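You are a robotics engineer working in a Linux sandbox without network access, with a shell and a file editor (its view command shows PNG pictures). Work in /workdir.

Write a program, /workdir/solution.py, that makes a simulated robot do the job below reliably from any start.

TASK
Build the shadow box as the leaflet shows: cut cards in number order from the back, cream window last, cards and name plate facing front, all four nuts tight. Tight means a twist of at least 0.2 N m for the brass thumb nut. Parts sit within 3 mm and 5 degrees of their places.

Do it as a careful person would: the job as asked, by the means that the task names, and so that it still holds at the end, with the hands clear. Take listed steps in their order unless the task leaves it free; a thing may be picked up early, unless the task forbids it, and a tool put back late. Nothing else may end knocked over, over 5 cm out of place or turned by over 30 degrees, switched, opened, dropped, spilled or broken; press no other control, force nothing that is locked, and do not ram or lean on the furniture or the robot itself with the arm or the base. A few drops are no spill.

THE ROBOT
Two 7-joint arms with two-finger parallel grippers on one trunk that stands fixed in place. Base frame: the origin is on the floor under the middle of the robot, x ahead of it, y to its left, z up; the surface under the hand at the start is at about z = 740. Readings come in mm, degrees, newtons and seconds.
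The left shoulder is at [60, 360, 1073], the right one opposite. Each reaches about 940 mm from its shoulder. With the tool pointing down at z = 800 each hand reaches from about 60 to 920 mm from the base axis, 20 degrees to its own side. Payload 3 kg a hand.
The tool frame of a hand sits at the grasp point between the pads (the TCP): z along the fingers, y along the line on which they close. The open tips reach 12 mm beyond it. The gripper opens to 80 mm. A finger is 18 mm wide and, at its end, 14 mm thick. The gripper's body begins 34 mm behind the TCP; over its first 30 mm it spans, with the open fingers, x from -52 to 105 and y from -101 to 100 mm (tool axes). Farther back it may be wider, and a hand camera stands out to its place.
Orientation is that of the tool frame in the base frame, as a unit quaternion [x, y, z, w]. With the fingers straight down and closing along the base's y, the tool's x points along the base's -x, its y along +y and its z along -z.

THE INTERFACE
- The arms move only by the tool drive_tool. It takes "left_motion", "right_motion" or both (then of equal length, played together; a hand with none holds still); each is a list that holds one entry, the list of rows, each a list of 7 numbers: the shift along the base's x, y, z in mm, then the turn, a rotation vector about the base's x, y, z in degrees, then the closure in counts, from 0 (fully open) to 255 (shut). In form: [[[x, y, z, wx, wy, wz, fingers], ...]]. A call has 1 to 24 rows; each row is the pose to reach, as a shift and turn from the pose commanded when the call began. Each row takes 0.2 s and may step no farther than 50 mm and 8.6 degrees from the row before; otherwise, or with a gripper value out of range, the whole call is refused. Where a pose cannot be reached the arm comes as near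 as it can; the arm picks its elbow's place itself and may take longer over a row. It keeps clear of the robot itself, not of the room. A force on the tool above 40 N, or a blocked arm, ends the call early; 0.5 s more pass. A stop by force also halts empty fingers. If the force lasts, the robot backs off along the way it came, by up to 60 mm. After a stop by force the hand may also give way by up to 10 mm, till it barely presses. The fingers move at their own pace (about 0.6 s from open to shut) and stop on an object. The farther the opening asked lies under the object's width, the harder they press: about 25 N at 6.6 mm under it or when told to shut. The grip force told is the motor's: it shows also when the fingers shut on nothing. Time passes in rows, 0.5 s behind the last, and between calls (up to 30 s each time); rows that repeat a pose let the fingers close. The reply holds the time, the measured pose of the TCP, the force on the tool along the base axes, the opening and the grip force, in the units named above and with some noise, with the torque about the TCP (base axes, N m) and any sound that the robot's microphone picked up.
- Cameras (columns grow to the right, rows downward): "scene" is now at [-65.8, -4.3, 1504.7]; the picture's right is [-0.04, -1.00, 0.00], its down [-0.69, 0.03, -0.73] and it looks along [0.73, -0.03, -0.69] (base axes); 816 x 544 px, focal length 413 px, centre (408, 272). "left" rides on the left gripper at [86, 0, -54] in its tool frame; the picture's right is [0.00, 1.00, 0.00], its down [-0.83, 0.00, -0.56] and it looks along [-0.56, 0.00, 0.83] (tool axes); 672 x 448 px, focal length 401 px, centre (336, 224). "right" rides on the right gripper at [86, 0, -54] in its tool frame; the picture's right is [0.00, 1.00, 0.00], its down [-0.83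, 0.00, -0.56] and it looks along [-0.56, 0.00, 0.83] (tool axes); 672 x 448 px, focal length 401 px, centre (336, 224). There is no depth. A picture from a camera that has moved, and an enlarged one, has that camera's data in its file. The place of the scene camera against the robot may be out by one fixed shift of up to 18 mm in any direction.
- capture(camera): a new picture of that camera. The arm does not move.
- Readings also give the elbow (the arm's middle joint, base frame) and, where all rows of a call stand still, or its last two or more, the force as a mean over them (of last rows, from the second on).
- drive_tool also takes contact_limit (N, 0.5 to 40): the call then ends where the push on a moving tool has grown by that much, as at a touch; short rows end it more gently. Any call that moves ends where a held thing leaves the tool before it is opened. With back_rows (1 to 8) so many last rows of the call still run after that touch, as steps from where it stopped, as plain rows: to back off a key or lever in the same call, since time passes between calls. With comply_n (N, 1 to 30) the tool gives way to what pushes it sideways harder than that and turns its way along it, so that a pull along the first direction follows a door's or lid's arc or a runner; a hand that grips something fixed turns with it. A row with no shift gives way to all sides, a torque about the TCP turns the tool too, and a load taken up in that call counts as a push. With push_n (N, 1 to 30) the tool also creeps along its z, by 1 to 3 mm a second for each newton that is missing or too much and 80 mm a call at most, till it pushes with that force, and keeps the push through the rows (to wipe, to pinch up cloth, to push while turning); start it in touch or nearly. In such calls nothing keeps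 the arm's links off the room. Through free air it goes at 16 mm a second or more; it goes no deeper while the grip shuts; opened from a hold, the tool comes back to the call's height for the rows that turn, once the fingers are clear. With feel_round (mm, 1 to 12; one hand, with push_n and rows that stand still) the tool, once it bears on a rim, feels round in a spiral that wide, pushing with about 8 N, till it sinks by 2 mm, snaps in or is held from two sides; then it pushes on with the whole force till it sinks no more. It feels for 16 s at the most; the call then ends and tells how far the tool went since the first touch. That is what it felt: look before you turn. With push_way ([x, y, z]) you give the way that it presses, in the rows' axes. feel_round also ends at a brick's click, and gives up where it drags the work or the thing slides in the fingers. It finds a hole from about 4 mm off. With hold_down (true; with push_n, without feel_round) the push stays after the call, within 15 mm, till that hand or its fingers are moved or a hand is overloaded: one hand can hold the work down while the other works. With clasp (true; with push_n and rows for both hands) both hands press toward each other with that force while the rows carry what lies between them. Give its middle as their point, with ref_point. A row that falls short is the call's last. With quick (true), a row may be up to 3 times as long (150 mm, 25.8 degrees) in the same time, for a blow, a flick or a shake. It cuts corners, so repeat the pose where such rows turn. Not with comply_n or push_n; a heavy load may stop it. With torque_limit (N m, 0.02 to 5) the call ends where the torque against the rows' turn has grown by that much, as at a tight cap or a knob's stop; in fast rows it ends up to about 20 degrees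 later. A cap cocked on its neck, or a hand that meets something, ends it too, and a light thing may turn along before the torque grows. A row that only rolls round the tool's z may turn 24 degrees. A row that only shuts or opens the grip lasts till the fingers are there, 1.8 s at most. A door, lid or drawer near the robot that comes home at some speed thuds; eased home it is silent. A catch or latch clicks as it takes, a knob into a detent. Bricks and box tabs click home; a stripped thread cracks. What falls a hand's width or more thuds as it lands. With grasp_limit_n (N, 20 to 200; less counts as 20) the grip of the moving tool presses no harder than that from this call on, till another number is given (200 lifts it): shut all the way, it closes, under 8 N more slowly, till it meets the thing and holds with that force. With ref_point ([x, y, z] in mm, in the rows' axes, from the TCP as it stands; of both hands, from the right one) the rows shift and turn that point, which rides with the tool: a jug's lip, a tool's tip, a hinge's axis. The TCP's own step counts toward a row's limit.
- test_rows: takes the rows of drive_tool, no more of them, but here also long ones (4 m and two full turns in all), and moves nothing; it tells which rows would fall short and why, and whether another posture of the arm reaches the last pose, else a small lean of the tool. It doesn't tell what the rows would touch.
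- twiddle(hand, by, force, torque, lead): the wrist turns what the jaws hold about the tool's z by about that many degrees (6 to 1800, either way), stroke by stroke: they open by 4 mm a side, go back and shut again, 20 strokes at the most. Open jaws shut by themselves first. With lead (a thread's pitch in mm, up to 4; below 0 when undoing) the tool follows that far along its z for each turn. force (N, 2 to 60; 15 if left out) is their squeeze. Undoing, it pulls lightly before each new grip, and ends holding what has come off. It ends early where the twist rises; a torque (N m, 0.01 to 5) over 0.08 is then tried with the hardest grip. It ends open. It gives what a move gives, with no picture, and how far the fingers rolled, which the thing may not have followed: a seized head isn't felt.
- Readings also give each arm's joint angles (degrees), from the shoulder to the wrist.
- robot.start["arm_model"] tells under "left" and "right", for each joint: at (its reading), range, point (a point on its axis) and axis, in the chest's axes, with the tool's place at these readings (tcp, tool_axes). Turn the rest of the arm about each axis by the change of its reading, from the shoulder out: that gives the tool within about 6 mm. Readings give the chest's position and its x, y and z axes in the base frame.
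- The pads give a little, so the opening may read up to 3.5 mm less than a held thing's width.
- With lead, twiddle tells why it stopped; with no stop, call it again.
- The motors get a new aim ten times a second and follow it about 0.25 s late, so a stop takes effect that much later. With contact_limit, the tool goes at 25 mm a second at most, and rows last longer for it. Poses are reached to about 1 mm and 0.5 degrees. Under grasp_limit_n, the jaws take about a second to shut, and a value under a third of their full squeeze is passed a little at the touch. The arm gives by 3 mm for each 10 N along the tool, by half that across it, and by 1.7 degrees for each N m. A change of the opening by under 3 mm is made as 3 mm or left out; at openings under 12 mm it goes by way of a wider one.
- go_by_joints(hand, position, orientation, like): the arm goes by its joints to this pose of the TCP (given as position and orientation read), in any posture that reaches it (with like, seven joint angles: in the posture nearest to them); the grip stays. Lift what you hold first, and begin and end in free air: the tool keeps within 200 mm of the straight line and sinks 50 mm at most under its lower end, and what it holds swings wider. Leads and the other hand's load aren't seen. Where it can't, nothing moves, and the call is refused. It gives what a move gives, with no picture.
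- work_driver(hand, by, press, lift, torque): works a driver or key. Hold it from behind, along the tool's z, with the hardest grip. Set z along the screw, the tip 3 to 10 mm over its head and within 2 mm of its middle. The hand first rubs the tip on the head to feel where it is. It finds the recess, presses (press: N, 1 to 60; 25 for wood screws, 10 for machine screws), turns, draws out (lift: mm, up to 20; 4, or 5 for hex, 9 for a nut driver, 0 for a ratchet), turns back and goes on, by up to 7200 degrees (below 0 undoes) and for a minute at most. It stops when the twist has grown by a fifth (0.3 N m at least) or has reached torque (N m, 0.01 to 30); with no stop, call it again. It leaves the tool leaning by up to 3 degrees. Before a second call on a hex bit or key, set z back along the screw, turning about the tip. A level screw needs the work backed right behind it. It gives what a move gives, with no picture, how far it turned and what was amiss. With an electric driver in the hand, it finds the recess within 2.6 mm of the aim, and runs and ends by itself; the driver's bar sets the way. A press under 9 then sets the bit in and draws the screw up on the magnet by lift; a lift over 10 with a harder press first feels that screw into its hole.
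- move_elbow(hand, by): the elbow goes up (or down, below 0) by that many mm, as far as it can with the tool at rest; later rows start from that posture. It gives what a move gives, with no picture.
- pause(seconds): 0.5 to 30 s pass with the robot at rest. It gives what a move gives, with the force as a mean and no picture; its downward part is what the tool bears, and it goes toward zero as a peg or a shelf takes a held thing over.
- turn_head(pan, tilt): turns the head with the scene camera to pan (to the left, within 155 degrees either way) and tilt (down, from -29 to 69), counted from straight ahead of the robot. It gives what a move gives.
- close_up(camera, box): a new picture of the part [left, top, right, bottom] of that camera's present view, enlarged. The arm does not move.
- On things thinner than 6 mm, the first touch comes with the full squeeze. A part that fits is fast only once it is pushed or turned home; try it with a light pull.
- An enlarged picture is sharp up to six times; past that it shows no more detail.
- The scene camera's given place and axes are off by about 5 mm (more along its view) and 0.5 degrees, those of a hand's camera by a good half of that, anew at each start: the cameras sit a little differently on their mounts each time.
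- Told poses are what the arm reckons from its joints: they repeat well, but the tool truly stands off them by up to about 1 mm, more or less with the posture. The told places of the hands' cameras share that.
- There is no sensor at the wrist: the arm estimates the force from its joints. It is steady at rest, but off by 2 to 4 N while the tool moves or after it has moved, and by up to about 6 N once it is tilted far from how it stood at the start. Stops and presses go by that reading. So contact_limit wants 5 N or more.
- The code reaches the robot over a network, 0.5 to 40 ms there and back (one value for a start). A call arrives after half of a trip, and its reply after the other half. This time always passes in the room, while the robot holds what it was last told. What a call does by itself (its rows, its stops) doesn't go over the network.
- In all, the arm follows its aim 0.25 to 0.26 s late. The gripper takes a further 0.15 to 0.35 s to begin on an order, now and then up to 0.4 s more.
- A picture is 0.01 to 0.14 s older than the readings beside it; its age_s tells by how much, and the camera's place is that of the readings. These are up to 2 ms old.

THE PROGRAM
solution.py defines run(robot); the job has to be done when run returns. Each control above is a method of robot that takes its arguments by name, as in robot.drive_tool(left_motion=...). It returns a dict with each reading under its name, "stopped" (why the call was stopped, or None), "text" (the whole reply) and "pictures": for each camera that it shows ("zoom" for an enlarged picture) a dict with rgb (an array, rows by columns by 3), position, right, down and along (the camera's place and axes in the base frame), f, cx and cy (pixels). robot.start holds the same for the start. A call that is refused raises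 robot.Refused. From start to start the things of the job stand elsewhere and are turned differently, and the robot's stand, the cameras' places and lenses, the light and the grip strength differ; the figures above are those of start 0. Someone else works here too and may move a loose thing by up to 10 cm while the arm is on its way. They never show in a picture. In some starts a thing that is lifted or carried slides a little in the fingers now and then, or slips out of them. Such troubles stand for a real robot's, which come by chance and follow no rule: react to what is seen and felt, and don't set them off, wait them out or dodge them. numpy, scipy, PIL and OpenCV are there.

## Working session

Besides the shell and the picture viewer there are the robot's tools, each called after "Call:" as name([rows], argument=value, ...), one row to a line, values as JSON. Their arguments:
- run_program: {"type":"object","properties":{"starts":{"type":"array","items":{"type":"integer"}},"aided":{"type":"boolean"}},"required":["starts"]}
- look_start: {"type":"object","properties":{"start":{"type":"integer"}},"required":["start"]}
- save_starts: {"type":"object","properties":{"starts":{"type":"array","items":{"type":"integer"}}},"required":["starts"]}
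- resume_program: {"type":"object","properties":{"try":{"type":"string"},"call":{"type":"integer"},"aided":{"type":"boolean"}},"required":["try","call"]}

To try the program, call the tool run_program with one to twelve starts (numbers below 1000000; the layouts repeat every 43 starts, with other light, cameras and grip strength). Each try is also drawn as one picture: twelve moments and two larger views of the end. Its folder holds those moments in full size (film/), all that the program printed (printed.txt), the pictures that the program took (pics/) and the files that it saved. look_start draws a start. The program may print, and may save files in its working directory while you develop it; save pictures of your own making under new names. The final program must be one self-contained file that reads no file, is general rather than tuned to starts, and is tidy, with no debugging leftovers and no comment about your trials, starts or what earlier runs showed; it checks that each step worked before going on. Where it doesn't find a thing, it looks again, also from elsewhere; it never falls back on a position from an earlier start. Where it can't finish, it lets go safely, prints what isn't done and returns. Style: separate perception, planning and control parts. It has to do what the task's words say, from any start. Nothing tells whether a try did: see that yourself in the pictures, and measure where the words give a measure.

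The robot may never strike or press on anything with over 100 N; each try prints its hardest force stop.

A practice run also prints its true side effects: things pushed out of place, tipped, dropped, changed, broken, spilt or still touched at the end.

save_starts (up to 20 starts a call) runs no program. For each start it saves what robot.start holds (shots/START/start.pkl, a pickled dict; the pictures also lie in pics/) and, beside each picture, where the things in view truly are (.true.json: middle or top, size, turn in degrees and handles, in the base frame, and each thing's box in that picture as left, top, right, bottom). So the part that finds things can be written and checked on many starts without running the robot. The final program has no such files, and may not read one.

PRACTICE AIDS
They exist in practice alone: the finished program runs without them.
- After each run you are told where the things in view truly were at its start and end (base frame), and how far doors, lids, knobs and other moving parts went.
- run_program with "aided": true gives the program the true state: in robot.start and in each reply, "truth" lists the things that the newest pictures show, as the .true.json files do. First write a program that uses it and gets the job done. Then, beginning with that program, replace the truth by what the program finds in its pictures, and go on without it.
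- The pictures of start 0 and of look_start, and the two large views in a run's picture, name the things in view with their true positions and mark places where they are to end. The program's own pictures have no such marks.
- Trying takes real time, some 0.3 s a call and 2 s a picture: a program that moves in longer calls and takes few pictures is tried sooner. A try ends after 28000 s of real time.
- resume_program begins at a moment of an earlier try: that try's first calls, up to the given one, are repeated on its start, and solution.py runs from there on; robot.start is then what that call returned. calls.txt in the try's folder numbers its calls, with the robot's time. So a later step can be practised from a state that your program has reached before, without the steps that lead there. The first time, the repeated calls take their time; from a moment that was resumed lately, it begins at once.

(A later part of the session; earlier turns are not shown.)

```bash
cd /workdir; cat src/30_fitting.py src/40_finding.py
```

```text
# ======================================================================================
# Perception, part 1: fitting the edges of known shapes to pictures
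# ======================================================================================

ORIENTATIONS = 12
EDGE_THRESHOLD = 2.5


class View:
    """A picture, the told pose of its camera and the corrections to that pose."""

    def __init__(self, picture, mount, sway, blocks):
        self.image = picture["rgb"].astype(np.float32)
        self.focal = float(picture["f"])
        self.centre = np.array([picture["cx"], picture["cy"]], float) - 0.5
        axes = np.column_stack([picture["right"], picture["down"], picture["along"]])
        self.told = np.eye(4)
        self.told[:3, :3] = Rotation.from_matrix(axes).as_matrix()
        self.told[:3, 3] = picture["position"]
        self.mount = mount
        self.sway = Body(None, np.eye(4), sway)
        self.blocks = blocks

    @property
    def pose(self):
        return self.told @ self.sway.pose @ self.mount.pose

    def pixels(self, local):
        return self.focal * local[..., :2] / np.maximum(local[..., 2:], 1.0) + self.centre

    def project(self, points):
        return self.pixels(apply(inv(self.pose), points))

    def contains(self, pixels, margin=0.0):
        size = np.array(self.image.shape[1::-1]) - 1.0
        return np.all((pixels >= margin) & (pixels <= size - margin), axis=-1)

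    def sample(self, pixels):
        """Colours at a 2-d array of pixel positions."""
        pixels = np.ascontiguousarray(pixels, np.float32)
        return cv2.remap(self.image, pixels, None, cv2.INTER_LINEAR,
                         borderMode=cv2.BORDER_REPLICATE)

    def unhidden(self, points, bodies):
        """Which points no block of the robot or of the bodies hides."""
        eye = self.pose[:3, 3]
        clear = np.ones(len(points), bool)
        for frame, bounds in self.blocks + [b for body in bodies for b in body.blocks()]:
            back = inv(frame)
            start = apply(back, eye)
            way = apply(back, points) - start
            way[np.abs(way) < 1e-9] = 1e-9
            low, high = (bounds[0] + 0.2 - start) / way, (bounds[1] - 0.2 - start) / way
            enter = np.minimum(low, high).max(axis=1)
            leave = np.maximum(low, high).min(axis=1)
            clear &= ~((enter < leave) & (enter < 1.0) & (enter > 0.0))
        return clear

    def edge_maps(self):
        """For each orientation, how much every pixel looks like an edge (0 to 1)."""
        smooth = cv2.GaussianBlur(self.image, (0, 0), 0.7)
        dx = cv2.Sobel(smooth, cv2.CV_32F, 1, 0) / 8
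        dy = cv2.Sobel(smooth, cv2.CV_32F, 0, 1) / 8
        xx, xy, yy = (dx * dx).sum(2), (dx * dy).sum(2), (dy * dy).sum(2)
        maps = []
        for angle in np.arange(ORIENTATIONS) * math.pi / ORIENTATIONS:
            cos, sin = math.cos(angle), math.sin(angle)
            across = np.maximum(cos * cos * xx + 2 * cos * sin * xy + sin * sin * yy, 0)
            along = np.maximum(xx + yy - across, 0)
            strength = np.maximum(np.sqrt(across) - 2 * np.sqrt(along) - 1, 0)
            maps.append(strength / (strength + 5))
        return maps


class Outline:
    """The visible edge samples of one body in one view, and the picture's edges near them."""

    def __init__(self, view, body, scene):
        self.view, self.body = view, body
        shape, relative = body.shape, inv(view.pose) @ body.pose
        rays = shape.points - inv(relative)[:3, 3]
        sideways = unit(np.cross(shape.tangents, rays))
        points = shape.points + shape.bulges[:, None] * sideways
        local = apply(relative, points)
        keep = (local[:, 2] > 20) & view.contains(view.pixels(local), 4)
        keep &= np.einsum("ijk,ik->ij", shape.faces, rays).prod(axis=1) <= 0
        others = [body] + [other for other in scene if other is not body]
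        keep[keep] = view.unhidden(apply(body.pose, points[keep]), others)
        self.points = points[keep]
        self.normals = unit((sideways[keep] @ relative[:3, :3].T)[:, :2])
        self.pixels = view.pixels(local[keep])
        self.scale = view.focal / np.median(local[keep, 2]) if keep.any() else 1.0
        self.targets = self.pixels
        self.found = np.zeros(len(self.points), bool)

    def search(self, reach):
        """Looks across each sample for the nearest clear edge within `reach` mm."""
        if not len(self.points):
            return self
        self.reach = float(np.clip(reach * self.scale, 2.0, 40.0))
        half = math.ceil(self.reach) + 2
        offsets = np.arange(-half, half + 0.01, 0.5)
        tangents = self.normals[:, ::-1] * (1, -1)
        line = self.pixels[:, None] + offsets[None, :, None] * self.normals[:, None]
        profile = np.mean([self.view.sample(line + step * tangents[:, None])
                           for step in (-2, -1, 0, 1, 2)], axis=0)
        slope = norm(gaussian_filter1d(profile, 1.4, axis=1, order=1), axis=2) * 2
        left, mid, right = slope[:, :-2], slope[:, 1:-1], slope[:, 2:]
        peak = (mid > left) & (mid >= right) & (mid > EDGE_THRESHOLD)
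        peak &= np.abs(offsets[1:-1]) <= self.reach
        nearness = np.exp(-0.5 * (offsets[1:-1] / (0.6 * self.reach)) ** 2)
        best = np.argmax(peak * np.sqrt(np.minimum(mid, 20)) * nearness, axis=1)
        pick = np.arange(len(best)), best
        bend = np.minimum(left[pick] - 2 * mid[pick] + right[pick], -1e-6)
        place = offsets[1:-1][best] + np.clip(0.25 * (left[pick] - right[pick]) / bend, -0.5, 0.5)
        self.targets = self.pixels + place[:, None] * self.normals
        self.found = peak[pick]
        return self

    def linearise(self):
        """Pixel misfits, and their change with twists of the body and of the camera."""
        relative = inv(self.view.pose) @ self.body.pose
        local = apply(relative, self.points)
        misfit = ((self.view.pixels(local) - self.targets) * self.normals).sum(1)
        depth = local[:, 2:]
        lean = (self.normals * local[:, :2]).sum(1, keepdims=True) / depth
        slope = np.c_[self.normals, -lean] * self.view.focal / depth
        own = slope @ relative[:3, :3]
        by_body = np.c_[own, np.radians(np.cross(self.points, own))]
        by_camera = -np.c_[slope, np.radians(np.cross(local, slope))]
        return misfit, by_body, by_camera

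    def matched(self, tolerance=0.5):
        """Which samples have an edge of the picture within `tolerance` mm."""
        if not len(self.points):
            return self.found
        return self.found & (np.abs(self.linearise()[0]) < max(0.9, tolerance * self.scale))


def solve_step(outlines, unknowns):
    """One robust Gauss-Newton step on the poses of the unknowns."""
    slot = {id(unknown): 6 * i for i, unknown in enumerate(unknowns)}
    stiffness = np.concatenate([1 / np.maximum(u.slack, 1e-3) ** 2 for u in unknowns])
    strain = np.concatenate([untwist(inv(u.expected) @ u.pose) for u in unknowns])
    normal, pull = np.diag(stiffness), -stiffness * strain
    for outline in outlines:
        if not outline.found.any():
            continue
        misfit, by_body, by_camera = outline.linearise()
        cutoff = max(1.2, 0.8 * outline.reach)
        weight = outline.found * np.maximum(1 - (misfit / cutoff) ** 2, 0) ** 2
        weight /= (0.3 + 0.25 * cutoff) ** 2
        rows = np.zeros((len(misfit), len(pull)))
        for unknown, part in ((outline.body, by_body), (outline.view.mount, by_camera),
                              (outline.view.sway, by_camera)):
            if id(unknown) in slot:
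                rows[:, slot[id(unknown)]:slot[id(unknown)] + 6] = part
        normal += rows.T @ (rows * weight[:, None])
        pull -= rows.T @ (weight * misfit)
    for unknown, step in zip(unknowns, np.linalg.solve(normal, pull).reshape(-1, 6)):
        unknown.pose = unknown.pose @ twist(*step)


def fit(views, bodies, scene=(), also=(), reaches=(2.5, 1.5, 0.9, 0.6, 0.5), known=()):
    """Refines the bodies' poses (and the unknowns in `also`) until their edges fit the views.

    `known` holds further pairs of a view and a body whose pose is certain. Gives for each body
    the share of its visible samples that lie on edges of the pictures.
    """
    scene = list(bodies) + [body for body in scene if body not in bodies]
    unknowns = list(bodies) + list(also)
    for reach in reaches:
        outlines = [Outline(view, body, scene).search(reach) for view in views for body in bodies]
        outlines += [Outline(view, body, ()).search(reach) for view, body in known]
        for _ in range(3):
            solve_step(outlines, unknowns)
    return [matched_share([o for o in outlines if o.body is body]) for body in bodies]


def matched_share(outlines, tolerance=0.5):
    matched = np.concatenate([outline.matched(tolerance) for outline in outlines])
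    return matched.sum() / max(len(matched), 20)


def support(views, body, scene=(), tolerance=0.5):
    """The share of a body's visible samples on edges of the pictures, as it stands."""
    outlines = [Outline(view, body, scene).search(2 * tolerance) for view in views]
    return matched_share(outlines, tolerance)


def snap(views, body, spans, step, scene=(), taken=()):
    """Moves a body to the best pose on a grid of twists, `step` mm apart at its rim.

    Places near the points in `taken` are ruled out.
    """
    radius = norm(body.shape.points, axis=1).max()
    steps = [step] * 3 + [math.degrees(step / radius)] * 3
    ranges = [np.arange(-math.ceil(span / size), math.ceil(span / size) + 1) * size
              for span, size in zip(spans, steps)]
    grid = np.array(list(itertools.product(*ranges)))
    turns = Rotation.from_rotvec(grid[:, 3:], degrees=True).as_matrix()
    score = -0.02 * norm(grid / np.maximum(spans, 1e-6), axis=1) ** 2
    for point in taken:
        score -= 10 * (norm(apply(body.pose, grid[:, :3]) - point, axis=1) < radius)
    for view in views:
        outline = Outline(view, body, scene)
        if len(outline.points) < 10:
            continue
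        chosen = np.linspace(0, len(outline.points) - 1, min(250, len(outline.points))).astype(int)
        angles = np.arctan2(outline.normals[chosen, 1], outline.normals[chosen, 0])
        bins = np.round(angles / np.pi * ORIENTATIONS).astype(int) % ORIENTATIONS
        width = 2 * int(0.4 * step * outline.scale) + 1
        maps = np.array([cv2.blur(cv2.dilate(m, np.ones((width, width))), (width, width))
                         for m in view.edge_maps])
        relative = inv(view.pose) @ body.pose
        for first in range(0, len(grid), 4000):
            part = slice(first, first + 4000)
            moved = outline.points[chosen] @ turns[part].transpose(0, 2, 1) + grid[part, None, :3]
            pixels = np.round(view.pixels(apply(relative, moved))).astype(int)
            columns = np.clip(pixels[..., 0], 0, maps.shape[2] - 1)
            rows = np.clip(pixels[..., 1], 0, maps.shape[1] - 1)
            score[part] += maps[bins, rows, columns].sum(1) / 250
    body.pose = body.pose @ twist(*grid[np.argmax(score)])


# ======================================================================================
# Perception, part 2: finding the kit on the cutting mat
# ======================================================================================

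MAT, DARK_WOOD, LIGHT_WOOD = (70, 102, 88), (102, 71, 52), (160, 117, 73)
MAP_CELL = 4.0
MAP_XS, MAP_YS = np.arange(200, 1150, MAP_CELL), np.arange(-900, 700, MAP_CELL)

# How a fixture looks from above: colour, weight, and the patch's extent in x and y.
FOOTPRINTS = {
    "tray": [(LIGHT_WOOD, 2.0, (-192, -80), (-110, 105)), (MAT, 1.0, (-222, -202), (-150, 105)),
             (LIGHT_WOOD, 0.5, (-80, 80), (-105, 105)), (LIGHT_WOOD, -0.5, (-180, 0), (115, 130)),
             (MAT, 0.5, (-190, -140), (-175, -155))],
    "base": [(DARK_WOOD, 2.0, (-96, 80), (-103, 103)), (DARK_WOOD, -2.4, (-116, 100), (-123, 123)),
             (DARK_WOOD, 1.8, (-100, 84), (-107, 107))],
    "rack": [(LIGHT_WOOD, 1.0, (-150, -118), (-135, 92)), (MAT, 1.0, (-178, -158), (-135, 92)),
             (MAT, -1.5, (-118, 130), (-135, 92)), (MAT, 0.5, (-150, -70), (100, 125)),
             (MAT, 0.3, (-150, -110), (-160, -142)), (LIGHT_WOOD, 0.3, (-118, -70), (-135, -85))],
}


def likeness(colours, reference):
    """How alike colours are (0 to 1); brightness counts less than hue."""
    ratio = np.log((np.asarray(colours, float) + 8) / (np.asarray(reference, float) + 8))
    brightness = ratio.mean(axis=-1)
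    hue = norm(ratio - brightness[..., None], axis=-1)
    return np.exp(-0.5 * ((brightness / 0.3) ** 2 + (hue / 0.16) ** 2))


class TableMap:
    """The table as seen from above, with colours balanced on the green mat."""

    def __init__(self, view):
        xs, ys = np.meshgrid(MAP_XS, MAP_YS, indexing="ij")
        pixels = view.project(np.dstack([xs, ys, np.full(xs.shape, TABLE_Z + 20)]))
        colours = view.sample(pixels)
        self.free = view.contains(pixels)
        green = self.free & (colours[..., 1] > 1.15 * colours[..., 0])
        self.balance = MAT / np.median(colours[green], axis=0) if green.any() else np.ones(3)
        self.colours = colours * self.balance

    @staticmethod
    def cells(pose, xs, ys, origin):
        corners = apply(pose, [(x, y, 0) for x, y in zip(np.repeat(xs, 2), ys + ys[::-1])])
        return np.round((corners[:, 1::-1] - origin) / MAP_CELL).astype(np.int32)

    def find(self, name, yaws):
        """The pose at which a fixture's footprint fits best; its area is then struck out."""
        patches, half = FOOTPRINTS[name], 70
        layers = {colour: (likeness(self.colours, colour) * self.free).astype(np.float32)
                  for colour, *_ in patches}
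        best, pose = -np.inf, None
        for yaw in yaws:
            score = 0.0
            for colour, weight, xs, ys in patches:
                kernel = np.zeros((2 * half + 1,) * 2, np.float32)
                cv2.fillConvexPoly(kernel, self.cells(twist(yaw=yaw), xs, ys, -half * MAP_CELL), 1)
                score += weight * cv2.filter2D(layers[colour], -1, kernel / kernel.sum(),
                                               borderType=cv2.BORDER_CONSTANT)
            row, column = np.unravel_index(np.argmax(score), score.shape)
            if score[row, column] > best:
                best, pose = score[row, column], twist(MAP_XS[row], MAP_YS[column], TABLE_Z, yaw=yaw)
        taken = np.zeros(self.free.shape, np.uint8)
        cv2.fillConvexPoly(taken, self.cells(pose, *patches[0][2:], (MAP_YS[0], MAP_XS[0])), 1)
        self.free &= taken == 0
        return pose


def identify_cards(views, rack, balance):
    """For each card, the number of the rack's slot that holds it, told by tab and colour."""
    view = views[0]
    tabs = {tab for _, tab, _ in CARDS}
    evidence = np.zeros((len(CARDS), len(RACK_SLOTS)))
    for slot, seat in enumerate(RACK_SLOTS):
        crests = {tab: Body(crest_shape(tab), rack.pose @ seat,
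                            (0.3, 0.5, 0.2, 0.1, 1.5, 0.2)) for tab in tabs}
        shares = {tab: fit(views, [crest], reaches=(2.5, 1.2, 0.6))[0]
                  for tab, crest in crests.items()}
        bar = np.array([[(-0.75, y, CARD_SHOULDER - 3) for y in range(-70, 71, 4)]])
        pixels = view.project(apply(crests[max(shares, key=shares.get)].pose, bar))
        colour = np.median(view.sample(pixels)[0], axis=0) * balance
        for card, (_, tab, paint) in enumerate(CARDS):
            evidence[card, slot] = 3 * shares[tab] + likeness(colour, paint) ** 0.25
    return linear_sum_assignment(evidence, maximize=True)[1]
```

```bash
cd /workdir; cat src/50_bench.py
```

```text
# ======================================================================================
# Perception, part 3: the cameras, and what is known about the bench
# ======================================================================================

# How far a thing may be from where it is expected: x, y, z, roll, pitch, yaw.
ON_TABLE = (3.0, 3.0, 0.1, 0.02, 0.02, 2.0)
ANYWHERE = (30.0, 30.0, 0.05, 0.02, 0.02, 3.0)
SEATED = (0.6, 0.6, 0.4, 0.25, 0.25, 0.4)
LEANING = (0.3, 0.6, 0.1, 0.04, 2.0, 0.1)
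ON_PEG = (1.2, 1.2, 0.5, 0.2, 0.2, 0.01)
JUST_PLACED = (0.6, 0.6, 1.5, 0.4, 0.4, 0.4)

SEEN, WELL_SEEN, CLEARLY_SEEN = 0.5, 0.65, 0.92


def on_table(pose):
    return twist(pose[0, 3], pose[1, 3], TABLE_Z, yaw=heading(pose))


class Thing(Body):
    """A body in a holder (the table, a fixture or a hand), within `play` of its `seat` there."""

    def __init__(self, name, shape, holder, seat, play):
        super().__init__(shape, None)
        self.name = name
        self.store = holder, seat, play
        self.lost = False
        self.put(holder, seat, play)

    def put(self, holder, seat, play):
        self.holder, self.seat, self.play = holder, seat, play
        self.relative = seat
        self.predict()

    def predict(self):
        self.expect(self.holder.pose @ self.seat, self.play)
        self.pose = self.holder.pose @ self.relative

    def lose(self):
        """Notes that the thing has left its holder, somewhere near its last pose."""
        self.lost = True
        self.put(TABLE, inv(TABLE.pose) @ self.pose, self.play)

    def keep(self):
        """Takes the present pose as the newest measurement."""
        if self.play is ON_TABLE:
            self.put(TABLE, inv(TABLE.pose) @ on_table(self.pose), self.play)
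        self.relative = inv(self.holder.pose) @ self.pose


class Cameras:
    """Takes pictures, and holds each camera's correction to its told pose."""

    def __init__(self, arms):
        self.arms = arms
        self.mounts = {hand.name: Body(None, np.eye(4), (4, 4, 4, 0.4, 0.4, 0.4))
                       for hand in arms.hands}
        self.mounts["scene"] = Body(None, np.eye(4), (15, 15, 15, 0.6, 0.6, 0.6))
        self.wide = None
        self.on_hand = {}

    def _view(self, picture, camera):
        return View(picture, self.mounts[camera], (0.4, 0.4, 0.4, 0.04, 0.04, 0.04),
                    [block for hand in self.arms.hands for block in hand.blocks()])

    def _capture(self, camera):
        return self._view(self.arms.call("capture", camera=camera)["pictures"][camera], camera)

    def overview(self, pan, tilt):
        self.arms.call("turn_head", pan=pan, tilt=tilt)
        self.arms.call("pause", seconds=0.5)
        self.wide = self._capture("scene")
        return self.wide

    def capture(self, hand):
        """A hand camera's picture, with the camera's place reckoned from that of the fingers."""
        view = self._capture(hand.name)
        on_hand = self.on_hand.setdefault(hand, inv(hand.pose) @ view.told)
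        view.told[:3, 3] += hand.pose[:3, 3] - (view.told @ inv(on_hand))[:3, 3]
        return view

    def sight_pads(self, hand, views):
        """Pairs the views, set in the tool frame, with the open pads, and lines the camera up."""
        pads = Body(pads_shape(), np.eye(4))
        views = [copy.copy(view) for view in views]
        for view in views:
            view.told, view.sway, view.blocks = self.on_hand[hand], Body(None, np.eye(4)), []
        seen = Body(pads.shape, pads.pose)
        snap(views, seen, (9, 7, 9, 0, 0, 0), 0.8)
        view.mount.pose = inv(view.told) @ inv(seen.pose) @ view.pose
        return [(view, pads) for view in views]

    def zoom(self, points, margin=4.0):
        """The head camera's picture of just these points."""
        size = np.array(self.wide.image.shape[1::-1], float)
        pixels = self.wide.project(points)
        low, high = pixels.min(axis=0) - margin, pixels.max(axis=0) + margin
        extent = size * np.clip(((high - low) / size).max(), 1 / 6, 1)
        corner = np.clip((low + high - extent) / 2, 0, size - extent)
        box = [int(round(value)) for value in (*corner, *(corner + extent))]
        reply = self.arms.call("close_up", camera="scene", box=box)
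        return self._view(reply["pictures"]["zoom"], "scene")


class Bench:
    """The three fixtures and the parts, each with its holder."""

    def __init__(self):
        self.base = Thing("base", base_shape(), TABLE, np.eye(4), ON_TABLE)
        self.rack = Thing("rack", rack_shape(), TABLE, np.eye(4), ON_TABLE)
        self.tray = Thing("tray", tray_shape(), TABLE, np.eye(4), ON_TABLE)
        self.fixtures = [self.base, self.rack, self.tray]
        self.sides = [Thing("left side", side_shape(), self.rack, RACK_SIDE, SEATED),
                      Thing("right side", side_shape(), self.tray, TRAY_SIDE, SEATED)]
        self.cards = [Thing(name, card_shape(tab), self.rack, slot, LEANING)
                      for (name, tab, _), slot in zip(CARDS, RACK_SLOTS)]
        self.name_plate = Thing("name plate", name_shape(), self.tray, TRAY_NAME, LEANING)
        self.top_plate = Thing("top plate", plate_shape(), self.tray, TRAY_PLATE, SEATED)
        self.nuts = [Thing(f"nut {i + 1}", nut_shape(), self.tray, seat, ON_PEG)
                     for i, seat in enumerate(TRAY_NUTS)]
        self.parts = self.sides + self.cards + [self.name_plate, self.top_plate] + self.nuts
        self.things = self.fixtures + self.parts

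    def predict(self):
        for thing in self.things:
            thing.predict()

    def place(self, fixture, pose):
        fixture.put(TABLE, inv(TABLE.pose) @ pose, ON_TABLE)
        self.predict()

    def load(self, fixture):
        return [part for part in self.parts if part.holder is fixture]

    def assembly(self, fixture, leaning=True):
        """A fixture with its load as one body, and all the other things."""
        shape = Shape().include(fixture.shape, np.eye(4))
        load = [part for part in self.load(fixture) if leaning or part.play != LEANING]
        for part in load:
            shape.include(part.shape, part.relative)
        others = [thing for thing in self.things if thing is not fixture and thing not in load]
        return Body(shape, fixture.pose, ON_TABLE), others

    def outline(self, *things):
        return np.vstack([apply(thing.pose, thing.shape.points) for thing in things])

    def track(self, fixture, views, reach=9.0, turn=3.0):
        """Looks for a fixture within `reach` mm and `turn` degrees; gives how well it fits."""
        self.predict()
        body, others = self.assembly(fixture, leaning=False)
        reaches = (2, 1.2, 0.7, 0.5)
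        share, = fit(views, [body], others, (), reaches)
        if share < CLEARLY_SEEN:
            moved = Body(body.shape, fixture.pose)
            for step in (6.0, 1.5):
                if reach > 2 * step:
                    snap(views, moved, (reach, reach, 0, 0, 0, turn), step, others)
                    reach, turn = 1.5 * step, 0.5 * step
            if fit(views, [moved.expect(moved.pose, ON_TABLE)], others, (), reaches)[0] > share:
                body = moved
        share, = fit(views, [body], others, [view.sway for view in views], reaches[1:])
        if share >= SEEN:
            self.place(fixture, on_table(body.pose))
        return share

    def measure(self, things, views, mounts=(), known=()):
        """Refines the things' poses together; gives how well each one fits."""
        self.predict()
        unknowns = [view.sway for view in views] + list(mounts)
        for _ in range(3):
            shares = fit(views, things, self.things, unknowns, known=known)
            moved = [self._second_look(thing, views, share) for thing, share in zip(things, shares)
                     if share < CLEARLY_SEEN and thing in self.parts]
            if not any(moved):
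                break
        for thing, share in zip(things, shares):
            if share >= SEEN:
                thing.keep()
        self.predict()
        return shares

    def _second_look(self, part, views, share):
        """Searches all of a part's play for a pose that fits clearly better; tells if it found one."""
        other = Body(part.shape, part.expected)
        scene = [thing for thing in self.things if thing is not part]
        snap(views, other, [3 * play if play >= 1 else 0 for play in part.play], 1.0, scene)
        better, = fit(views, [other.expect(other.pose, part.play)], scene, (), (1.5, 0.9, 0.6, 0.5))
        if better > share + 0.04:
            part.pose = other.pose
        return part.pose is other.pose

    def search_seat(self, part, views, seat, height):
        """Looks for a part anywhere on its way down into a seat; gives how well it fits."""
        others = [thing for thing in self.things if thing is not part]
        body = Body(part.shape, self.base.pose @ seat @ twist(z=height / 2))
        snap(views, body, (1, 1, height / 2, 0, 0, 0), 1.0, others)
        share, = fit(views, [body.expect(body.pose, (1, 1, 1.5, 2, 2, 1))], others)
        if share >= WELL_SEEN:
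            part.put(self.base, inv(self.base.pose) @ body.pose, JUST_PLACED)
        return share

    def search_nut(self, nut, views, least=0.0):
        """Looks for a loose nut on the tray and on the mat round it; gives how well it fits."""
        others = [thing for thing in self.things if thing is not nut]
        taken = [other.pose[:3, 3] for other in self.nuts if other is not nut]
        found = []
        for holder, level in ((self.tray, TRAY_NUTS[0][2, 3]), (TABLE, MAT_TOP)):
            body = Body(nut.shape, twist(*nut.pose[:2, 3], TABLE_Z + level))
            snap(views, body, (120, 120, 0, 0, 0, 0), 1.5, (), taken)
            share, = fit(views, [body.expect(body.pose, ON_PEG)], others)
            found.append((share, holder, inv(holder.pose) @ body.pose))
        share, holder, seat = max(found, key=lambda entry: entry[0])
        if share >= max(SEEN, least + 0.04):
            nut.put(holder, seat, ON_PEG)
        return share

    def discover(self, cameras, wide):
        """Finds the fixtures and sorts out the cards, in the head camera's own frame."""
        table = TableMap(wide)
        self.place(self.tray, table.find("tray", range(-40, 41, 4)))
        self.place(self.base, table.find("base", range(-90, 90, 4)))
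        self.place(self.rack, table.find("rack", range(-40, 41, 4)))
        views = [cameras.zoom(self.outline(fixture, *self.load(fixture)), 10)
                 for fixture in self.fixtures]
        rough = (4, 4, 15, 0.5, 0.5, 2)
        for fixture, view in zip(self.fixtures, views):
            starts = [fixture.pose]
            if fixture is self.base:
                starts.append(fixture.pose @ twist(-16, yaw=180))
            found = []
            for start in starts:
                self.place(fixture, start)
                body, others = self.assembly(fixture)
                snap([view], body, (21, 21, 18, 0, 0, 6), 3.0, others)
                share, = fit([view], [body.expect(body.pose, rough)], others, (), (4, 2.5, 1.5, 0.8))
                found.append((share, body.pose))
            self.place(fixture, max(found, key=lambda entry: entry[0])[1])
        slots = identify_cards(views[1:], self.rack, table.balance)
        for card, slot in zip(self.cards, slots):
            card.store = self.rack, RACK_SLOTS[slot], LEANING
            card.put(*card.store)
        return views

    def calibrate(self, head_views, hand_views, pads):
        """Fits the cameras' mounts and the fixtures together; gives the worst view's fit."""
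        bodies = [self.assembly(fixture)[0] for fixture in self.fixtures]
        for body in bodies:
            body.expected, body.slack = on_table(body.pose), np.array(ANYWHERE)
        fit(head_views, bodies, (), [head_views[0].mount])
        layout = Shape()
        for body in bodies:
            layout.include(body.shape, inv(bodies[0].pose) @ body.pose)
        for view in hand_views:
            seen = Body(layout, bodies[0].pose)
            snap([view], seen, (39, 39, 6, 0, 0, 0), 3.0)
            fit([view], [seen.expect(seen.pose, (3, 3, 3, 0.6, 0.6, 0.6))], reaches=(3, 2, 1.2, 0.8))
            view.sway.pose = inv(view.told) @ bodies[0].pose @ inv(seen.pose) @ view.pose
        views = head_views + hand_views
        mounts = list({id(view.mount): view.mount for view in views}.values())
        fit(views, bodies, (), mounts + [view.sway for view in hand_views],
            (2, 1.5, 1, 0.7, 0.5), pads)
        for fixture, body in zip(self.fixtures, bodies):
            self.place(fixture, on_table(body.pose))
        self.measure(self.things, views, mounts, pads)
        return min(matched_share([Outline(view, thing, self.things).search(1.0)
                                  for thing in self.things]) for view in views)
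```

```bash
cd /workdir; cat src/60_planning.py src/70_control.py
```

```text
# ======================================================================================
# Planning: grasps, reach and the way of the base
# ======================================================================================

DOWN = twist(pitch=180)
WRIST_BACK, WRIST_OFFSET, ARM_LENGTH = 207.0, 88.0, 710.0
CLEAR_Z = TABLE_Z + ROD_TOP + 22.0
HAND_CLEAR_Z = CLEAR_Z + 25.0
LOOK_HEIGHT = 45.0
FINGER_THICKNESS = 14.0
THREAD_PITCH = 1.0
THREAD_LENGTH = 6.0

# Twists on a nut, in N m.
SEATED_TWIST, AIMED_TWIST = 0.13, 0.26
TWIST_PER_SQUEEZE, TWIST_PER_STROKE = 0.0082, 0.008


def tool(x=0.0, y=0.0, z=0.0, yaw=0.0, lean=0.0):
    """Fingers down; at yaw 0 the camera faces the robot, and `lean` tips the wrist that way."""
    return twist(x, y, z, yaw=yaw) @ twist(pitch=-lean) @ DOWN


def stretch(hand, pose):
    """The distance from shoulder to wrist that a pose needs."""
    way = apply(pose, (0, 0, -WRIST_BACK)) - hand.shoulder
    along = way @ pose[:3, 2]
    return math.hypot(along, norm(way - along * pose[:3, 2]) - WRIST_OFFSET)


def reachable(hand, *poses):
    return all(stretch(hand, pose) <= ARM_LENGTH for pose in poses)


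def clearance(pose, opening, points):
    """How far the nearest of the points is from the gripper in this pose."""
    local = apply(inv(pose), points)
    return min(np.maximum(low - local, local - high).max(axis=1).min()
               for _, (low, high) in gripper_shape(opening).blocks)


@dataclass
class Step:
    """How one part gets from where it is kept to its seat on the base."""

    part: Thing
    seat: np.ndarray
    grasps: list        # (hand, the hand's pose on the part), the best first
    opening: float      # of the fingers round the part
    width: float        # of the part between the pads
    entry: float        # height over the seat at which the part engages
    leads: list         # the points of the part that engage
    play: tuple         # how far the part may be off in the fingers
    retreat: tuple = (-40.0, 0.0)
    standoff = 0.0      # how far in front of its seat the part comes down
    low_elbow = False
    on_rods = False
    threaded = False
    seating_force = 10.0
    slack = 2.0         # how far short of its way's end a part may stop
    tolerance = 1.6     # height over the seat that still counts as home
    look_back = 0.0     # how far in front of the part the hand's camera looks at it

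    def __post_init__(self):
        self.hand = self.grasps[0][0]

    def gate(self, pose):
        """Where the part passes on its way out of storage: above everything, nearer the robot."""
        return raised(upright(pose) @ twist(*self.retreat), CLEAR_Z)

    def pick_poses(self, pose, grasp):
        level = upright(pose)
        return [level @ grasp, level @ twist(-self.look_back, 0, LOOK_HEIGHT) @ grasp,
                self.gate(pose) @ grasp]

    def place_poses(self, base, grasp):
        seat = base @ self.seat
        return [seat @ grasp, raised(shifted(seat, z=self.entry + 10), CLEAR_Z) @ grasp]

    def choose_grasp(self, bench):
        """The best grasp that reaches both the part and its seat, or None."""
        for hand, grasp in self.grasps:
            if reachable(hand, *self.pick_poses(self.part.pose, grasp),
                         *self.place_poses(bench.base.pose, grasp)):
                return hand, grasp
        return None

    def target(self, bench):
        """The pose that the part is to end in."""
        return bench.base.pose @ self.seat

    def holds(self, opening):
        return self.width - 4 < opening < self.width + 2

    def neighbours(self, bench):
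        """The parts that the fingers have to get past."""
        return []

    def centred(self, grasp):
        """The grasp on the part as it leans, but with the hand untilted."""
        pose = upright(self.part.pose) @ grasp
        pose[:3, 3] = (self.part.pose @ grasp)[:3, 3]
        return pose

    def approach(self, bench, grasp):
        """The pose in which the open fingers come down on the part."""
        return self.centred(grasp)

    def nudge(self, bench, grasp, room):
        return None

    def in_place(self):
        """Whether the part stands straight, with the points that engage where they belong."""
        miss = apply(self.part.relative, self.leads) - apply(self.seat, self.leads)
        return (norm(miss[:, :2], axis=1).max() < 2.5 and miss[:, 2].max() < self.tolerance
                and gap(self.part.relative, self.seat)[1] < 4)

    def way_in(self, target):
        """The part's poses from just over its seat's mouth until it is engaged, and then home."""
        return [shifted(target, z=self.entry + 3), shifted(target, z=self.entry - 5), target]


class RodStep(Step):
    """A stiff part that slides down the rods."""

    on_rods = True


class NameStep(Step):
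    """The hand leans back from the box, which the wrist allows only with the elbow low."""

    standoff = 30.0
    low_elbow = True
    tolerance = 2.4


class NutStep(Step):
    threaded = True
    seating_force = 5.0
    slack = 3.5
    tolerance = 0.9

    def choose_grasp(self, bench):
        """A nut is round, so it counts as turned the way that leaves the gripper most room."""
        nut, (_, grasp) = self.part, self.grasps[0]
        others = bench.outline(*[thing for thing in bench.things if thing is not nut])
        others = others[others[:, 2] > nut.pose[2, 3] + 1]
        poses = [twist(*nut.pose[:3, 3], yaw=yaw) for yaw in sorted(range(-75, 91, 15), key=abs)]
        best = max(poses, key=lambda pose: min(clearance(pose @ grasp, self.opening, others), 2))
        nut.put(nut.holder, inv(nut.holder.pose) @ best, nut.play)
        return super().choose_grasp(bench)

    def way_in(self, target):
        return [shifted(target, z=height) for height in (self.entry + 3, self.entry + 1, THREAD_LENGTH - 2)]


class CardStep(Step):
    tolerance = 2.0
    look_back = 28.0

    def target(self, bench):
        """Midway between the sides, which have some play on their rods."""
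        pose = super().target(bench)
        grooves = [apply(inv(pose) @ side.pose, (0, -9, SIDE_HEIGHT)) for side in bench.sides]
        return pose @ twist(y=np.mean(grooves, axis=0)[1])

    def neighbours(self, bench):
        return [card for card in bench.cards if card is not self.part
                and card.holder is self.part.holder and gap(card.pose, self.part.pose)[0] < 30]

    def tops_beside(self, bench, pose):
        """Where other cards' tops cross the fingers' closing line, measured from this card."""
        points = apply(inv(pose), bench.outline(self.part, *self.neighbours(bench)))
        points = points[len(self.part.shape.points):]
        return points[(np.abs(points[:, 0]) < 12) & (points[:, 2] < 12), 1]

    def approach(self, bench, grasp):
        """Midway between this card's tab and the tops in line with it."""
        pose = self.centred(grasp)
        tops = self.tops_beside(bench, pose)
        play, outside = (self.opening - self.width) / 2, self.opening / 2 + FINGER_THICKNESS
        low = max([-play, *tops[tops < 0] + outside])
        high = min([play, *tops[tops > 0] - outside])
        return pose @ twist(y=(low + high) / 2)

    def nudge(self, bench, grasp, room):
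        """A fingertip's stroke that tips the nearest card away, if it leaves less than `room`."""
        pose = self.centred(grasp)
        nearest = min(self.tops_beside(bench, pose), key=abs, default=np.inf)
        if abs(nearest) - self.width / 2 - FINGER_THICKNESS >= room:
            return None
        away = math.copysign(1, nearest)
        start = pose @ twist(y=nearest - away * (self.opening + FINGER_THICKNESS) / 2, z=-9)
        return start, twist(y=9 * away)

    def way_in(self, target):
        """One corner goes in first and is set against its groove's bottom, which frees the other."""
        corner = twist(y=CARD_EDGE)
        return [target @ twist(0, shift, self.entry - depth) @ corner @ twist(roll=-tilt) @ inv(corner)
                for depth, shift, tilt in ((-4, -2, 2.5), (3, -2, 2.5), (3, 1, 2.5), (11, 1, 2.5),
                                           (15, 0, 0), (self.entry, 0, 0))]


def plan_steps(bench, left, right):
    """The leaflet's steps, in its order."""
    steps = []
    for side, seat, hands in zip(bench.sides, BOX_SIDES, ((left, right), (right, left))):
        grasps = [(hand, tool(0, SIDE_MIDDLE, SIDE_HEIGHT - 8, heading(seat), lean))
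                  for lean in (0, 6) for hand in hands]
        steps.append(RodStep(side, seat, grasps, 44, 24, ROD_TOP - BASE_TOP,
                             [(62, 0, 0), (-62, 0, 0)], (3, 0.5, 3, 0.4, 2, 0.4),
                             (-50 * seat[0, 0], 0)))
    for card, seat, (_, tab, _) in zip(bench.cards, BOX_CARDS, CARDS):
        grasps = [(left, tool(0, tab or 0, CARD_SHOULDER + 14, -90))]
        steps.append(CardStep(card, seat, grasps, 12.5, CARD_THICKNESS, SIDE_HEIGHT,
                              [(0, CARD_EDGE, 0), (0, -CARD_EDGE, 0)], (0.6, 3, 3, 2, 0.5, 0.5), (0, 40)))
    grasps = [(right, tool(-7.5, 0, NAME_HEIGHT + 3, 0, 24))]
    steps.append(NameStep(bench.name_plate, BOX_NAME, grasps, 80, 70, BASE_TOP - BOX_NAME[2, 3],
                          [(0, 35, 0), (0, -35, 0)], (2, 0.5, 2, 0.5, 5, 2)))
    grasps = [(right, tool(0, 0, KNOB_TOP - 4, 0, lean)) for lean in (0, 6, 12, 18)]
    steps.append(RodStep(bench.top_plate, BOX_PLATE, grasps, 40, 22, ROD_TOP - BOX_PLATE[2, 3],
                         [(x, y, 0) for x, y in RODS], (1.5, 0.5, 1.5, 0.4, 1.5, 1)))
    for nut, seat in zip(bench.nuts, BOX_NUTS):
        grasps = [(right, tool(0, 0, NUT_HEIGHT + 2.5, 90))]
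        steps.append(NutStep(nut, seat, grasps, 38, 25, ROD_TOP - seat[2, 3], [(0, 0, 0)],
                             (0.5, 2, 1.5, 2, 0.3, 0.01), (0, 0)))
    return steps


def cinch_strokes(squeeze):
    """How many cinching strokes lift a nut from what a grip of that force gives to tight."""
    return max(2, math.ceil((AIMED_TWIST - TWIST_PER_SQUEEZE * squeeze) / TWIST_PER_STROKE))


def towing_distance(rack, steps):
    """How far the rack has to come forward for every card in it to be within reach."""
    for distance in range(0, 150, 5):
        shift = rack.pose @ twist(-distance) @ inv(rack.pose)
        if all(reachable(hand, *step.pick_poses(shift @ step.part.pose, grasp))
               for step in steps if step.part.holder is rack and step.part.name in CARD_NAMES
               for hand, grasp in step.grasps):
            break
    return distance


# The open fingers in the rack's empty pocket, to pull it, and before its front, to push it.
RACK_PULL = tool(-18.5, -117.3, 28.7, 90, 25)
RACK_PUSH = tool(-149.0, -22.0, 27.0, 0, 24)
RACK_PLAY = 6.0


def gap_mouth(bench):
    """The middle between the front corners of the rack and of the tray, which face each other."""
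    corners = np.array([apply(bench.rack.pose, (-133, -137, 0)),
                        apply(bench.tray.pose, (-180, 109, 0))])
    return corners[:, 0].min(), corners[:, 1].mean()


def work_place(bench, steps):
    """Where the base is built up: facing the robot, in the gap, as far out as the hands reach."""
    front, middle = gap_mouth(bench)
    towing = towing_distance(bench.rack, steps)
    x = min(front - (towing + 85 if towing else 45), 560)
    while x > 440 and not all(
            any(reachable(hand, *step.place_poses(twist(x + 8, middle, TABLE_Z), grasp))
                for hand, grasp in step.grasps) for step in steps):
        x -= 10
    return twist(x, middle, TABLE_Z)


def base_route(bench, goal):
    """Poses that take the base out of the gap, turn it where there is room, and end at `goal`."""
    pose, stops = bench.base.pose, []
    yaw = heading(pose)
    if abs(yaw) > 25:
        front, middle = gap_mouth(bench)
        turning_place = twist(min(front - 100, goal[0, 3]), middle, TABLE_Z)
        if gap(upright(pose), turning_place)[0] > 25:
            yaw = 90 * round(yaw / 90)
            stops.append(turning_place @ twist(yaw=yaw))
        stops += [turning_place @ twist(yaw=yaw * share) for share in (0.5, 0)]
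    route = []
    for stop in stops + [goal]:
        distance, angle = gap(pose, stop)
        route += between(pose, stop, count=max(1, math.ceil(distance / 14), math.ceil(angle / 4)))
        pose = stop
    return route


def rod_grasps(left, right, route):
    """The two hands' poses on the base that carry it farthest, and how many poses that is."""
    best = {}, 0
    for rods in itertools.permutations(np.array(RODS), 2):
        yaw = math.degrees(math.atan2(*(rods[0] - rods[1])[::-1]))
        grasps = {left: tool(*rods[0], ROD_TOP - 10, yaw - 180, 15),
                  right: tool(*rods[1], ROD_TOP - 10, yaw, 15)}
        count = len(list(itertools.takewhile(
            lambda pose: (pose @ grasps[left] - pose @ grasps[right])[1, 3] > 110
            and all(reachable(hand, pose @ grasp) for hand, grasp in grasps.items()), route)))
        if count > best[1]:
            best = grasps, count
    return best


# ======================================================================================
# Control: moving the arms and the fingers
# ======================================================================================

ROW_LIMIT = 24
FAST, SLOW = 42.0, 15.0
ROLL_STEP = 23.0
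LOW_ELBOW, HIGH_ELBOW = 40.0, 280.0
FULL_OPENING = 80.0
SHUT = 255


class Setback(Exception):
    """Something went wrong that a new attempt may mend."""


class Hand(Body):
    """An arm's newest readings, and the pose (`aim`) and closure it was last told."""

    def __init__(self, name, start):
        super().__init__(Shape(), np.eye(4))
        self.name = name
        self.outward = 1.0 if name == "left" else -1.0
        self.shoulder = start["chest position"] + np.dot(start["arm_model"][name]["point"][0],
                                                         start["chest axes"])
        self.roll_range = start["arm_model"][name]["range"][-1]
        self.closure = 0
        self.read(start)
        self.aim = self.pose

    def read(self, reply):
        if f"{self.name}_position" not in reply:
            return
        self.pose = twist(*reply[f"{self.name}_position"])
        self.pose[:3, :3] = Rotation.from_quat(reply[f"{self.name}_orientation"]).as_matrix()
        self.opening = reply[f"{self.name}_gripper_width"]
        self.squeeze = reply[f"{self.name}_gripper_force"]
        self.force = np.array(reply[f"{self.name}_ft_force"])
        self.elbow = np.array(reply[f"{self.name}_elbow"])
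        self.roll = reply[f"{self.name}_joint angles"][-1]

    def blocks(self):
        """Boxes round the gripper and the forearm."""
        shape = gripper_shape(self.opening)
        way = apply(self.pose, (0, 0, -WRIST_BACK)) - self.elbow
        forearm = twist(*self.elbow)
        forearm[:3, :3] = Rotation.align_vectors([way], [(1, 0, 0)])[0].as_matrix()
        shape.include(Shape().solid((0, norm(way)), (-75, 75), (-75, 75)), inv(self.pose) @ forearm)
        return [(self.pose @ frame, bounds) for frame, bounds in shape.blocks]


class Arms:
    def __init__(self, robot):
        self.robot = robot
        self.hands = self.left, self.right = [Hand(name, robot.start) for name in ("left", "right")]

    def call(self, control, **arguments):
        try:
            reply = getattr(self.robot, control)(**arguments)
        except self.robot.Refused as refusal:
            raise Setback(f"{control} was refused: {refusal}") from refusal
        for hand in self.hands:
            hand.read(reply)
        return reply

    def follow(self, paths, **options):
        """Drives hands along equally long lists of poses; gives why it stopped, or None."""
        for first in range(0, max(map(len, paths.values())), ROW_LIMIT):
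            motions = {}
            for hand, path in paths.items():
                rows = [[*map(float, pose[:3, 3] - hand.aim[:3, 3]),
                         *map(float, untwist(pose @ inv(hand.aim))[3:]), hand.closure]
                        for pose in path[first:first + ROW_LIMIT]]
                motions[f"{hand.name}_motion"] = [rows]
            stopped = self.call("drive_tool", **motions, **options)["stopped"]
            for hand, path in paths.items():
                hand.aim = path[:first + ROW_LIMIT][-1]
                distance, angle = gap(hand.aim, hand.pose)
                if distance > 5 or angle > 2.5:
                    stopped = stopped or f"the {hand.name} hand fell short"
            if stopped:
                for hand in paths:
                    hand.aim = hand.pose
                return stopped
        return None

    def move(self, hand, *poses, step=FAST):
        """A move through free air, by way of the given poses."""
        path, start = [], hand.aim
        for pose in poses:
            if max(gap(start, pose)) > 0.01:
                path += between(start, pose, step) + [pose]
            start = pose
        stopped = self.follow({hand: path or [start]})
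        if stopped:
            raise Setback(stopped)

    def move_both(self, poses, step=FAST, **options):
        count = max(len(between(hand.aim, pose, step)) for hand, pose in poses.items())
        stopped = self.follow({hand: between(hand.aim, pose, count=count) + [pose]
                               for hand, pose in poses.items()}, **options)
        if stopped:
            raise Setback(stopped)

    def travel(self, hand, height, *poses):
        """Up to `height`, across to above the first pose, and on through the poses."""
        self.move(hand, raised(hand.aim, height), raised(poses[0], height), *poses)
        hand.aim = between(hand.aim, hand.pose, count=2)[0]

    def feel(self, hand, poses, force):
        """A slow move down that ends at a lasting touch; gives the height that is left."""
        path = [pose for a, b in zip([hand.aim] + poses, poses) for pose in between(a, b, 5.0)]
        free, height = hand.force[2], np.inf
        while path and self.follow({hand: path}, contact_limit=force):
            if hand.force[2] - free > 0.6 * force or hand.pose[2, 3] > height - 1:
                break
            height = hand.pose[2, 3]
            path = [pose for pose in path if pose[2, 3] < height - 0.5]
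        return hand.pose[2, 3] - poses[-1][2, 3]

    def feel_round(self, hand):
        """Presses down lightly in a small spiral, so that a part that has caught slips on."""
        still = [[[0, 0, 0, 0, 0, 0, hand.closure]] * 2]
        self.call("drive_tool", **{f"{hand.name}_motion": still}, push_n=10, feel_round=2)
        hand.aim = hand.pose

    def set_elbow(self, hand, height):
        """Swings the elbow toward that height over the wrist."""
        rise = apply(hand.pose, (0, 0, -WRIST_BACK))[2] + height - hand.elbow[2]
        if abs(rise) > 20:
            self.call("move_elbow", hand=hand.name, by=float(rise))
            hand.aim = hand.pose

    def roll(self, hand, angle, closures=None):
        """Turns the hand clockwise about its own axis, with the closures in turn, row by row."""
        count = max(1, math.ceil(abs(angle) / ROLL_STEP))
        closures = itertools.cycle(closures or [hand.closure])
        rows = [[0, 0, 0, *map(float, hand.aim[:3, 2] * angle * (i + 1) / count), next(closures)]
                for i in range(count)]
        stopped = self.call("drive_tool", **{f"{hand.name}_motion": [rows]})["stopped"]
        hand.aim = hand.pose if stopped else hand.aim @ twist(yaw=angle)

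    def cinch(self, hand, opening):
        """A long stroke in which the turning fingers keep shutting on a nut.

        At each touch they press harder than in a steady grip, and so turn it a little further.
        """
        self.roll(hand, hand.roll_range[0] + 25 - hand.roll)
        self.set_opening(hand, opening)
        self.roll(hand, 12 * ROLL_STEP, [SHUT, hand.closure])
        self.grip({hand: opening})

    def twiddle(self, hand, angle, opening):
        """Runs a nut down and leaves the fingers open; gives the turn made and why it stopped."""
        reply = self.call("twiddle", hand=hand.name, by=min(angle, 1800), lead=THREAD_PITCH,
                          torque=SEATED_TWIST)
        hand.aim = hand.pose
        self.set_opening(hand, opening)
        return abs(reply["fingers rolled"]), reply["stopped"]

    def set_opening(self, hand, opening):
        """The fingers go to this opening during the next move."""
        hand.closure = int(round(SHUT * (1 - opening / FULL_OPENING)))

    def grip(self, openings):
        """Opens or shuts the fingers, and waits until they are at rest."""
        for hand, opening in openings.items():
            self.set_opening(hand, opening)
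        before = None
        for _ in range(4):
            self.follow({hand: [hand.aim] for hand in openings})
            now = np.array([hand.opening for hand in openings])
            if before is not None and np.abs(now - before).max() < 0.5:
                return
            before = now
```

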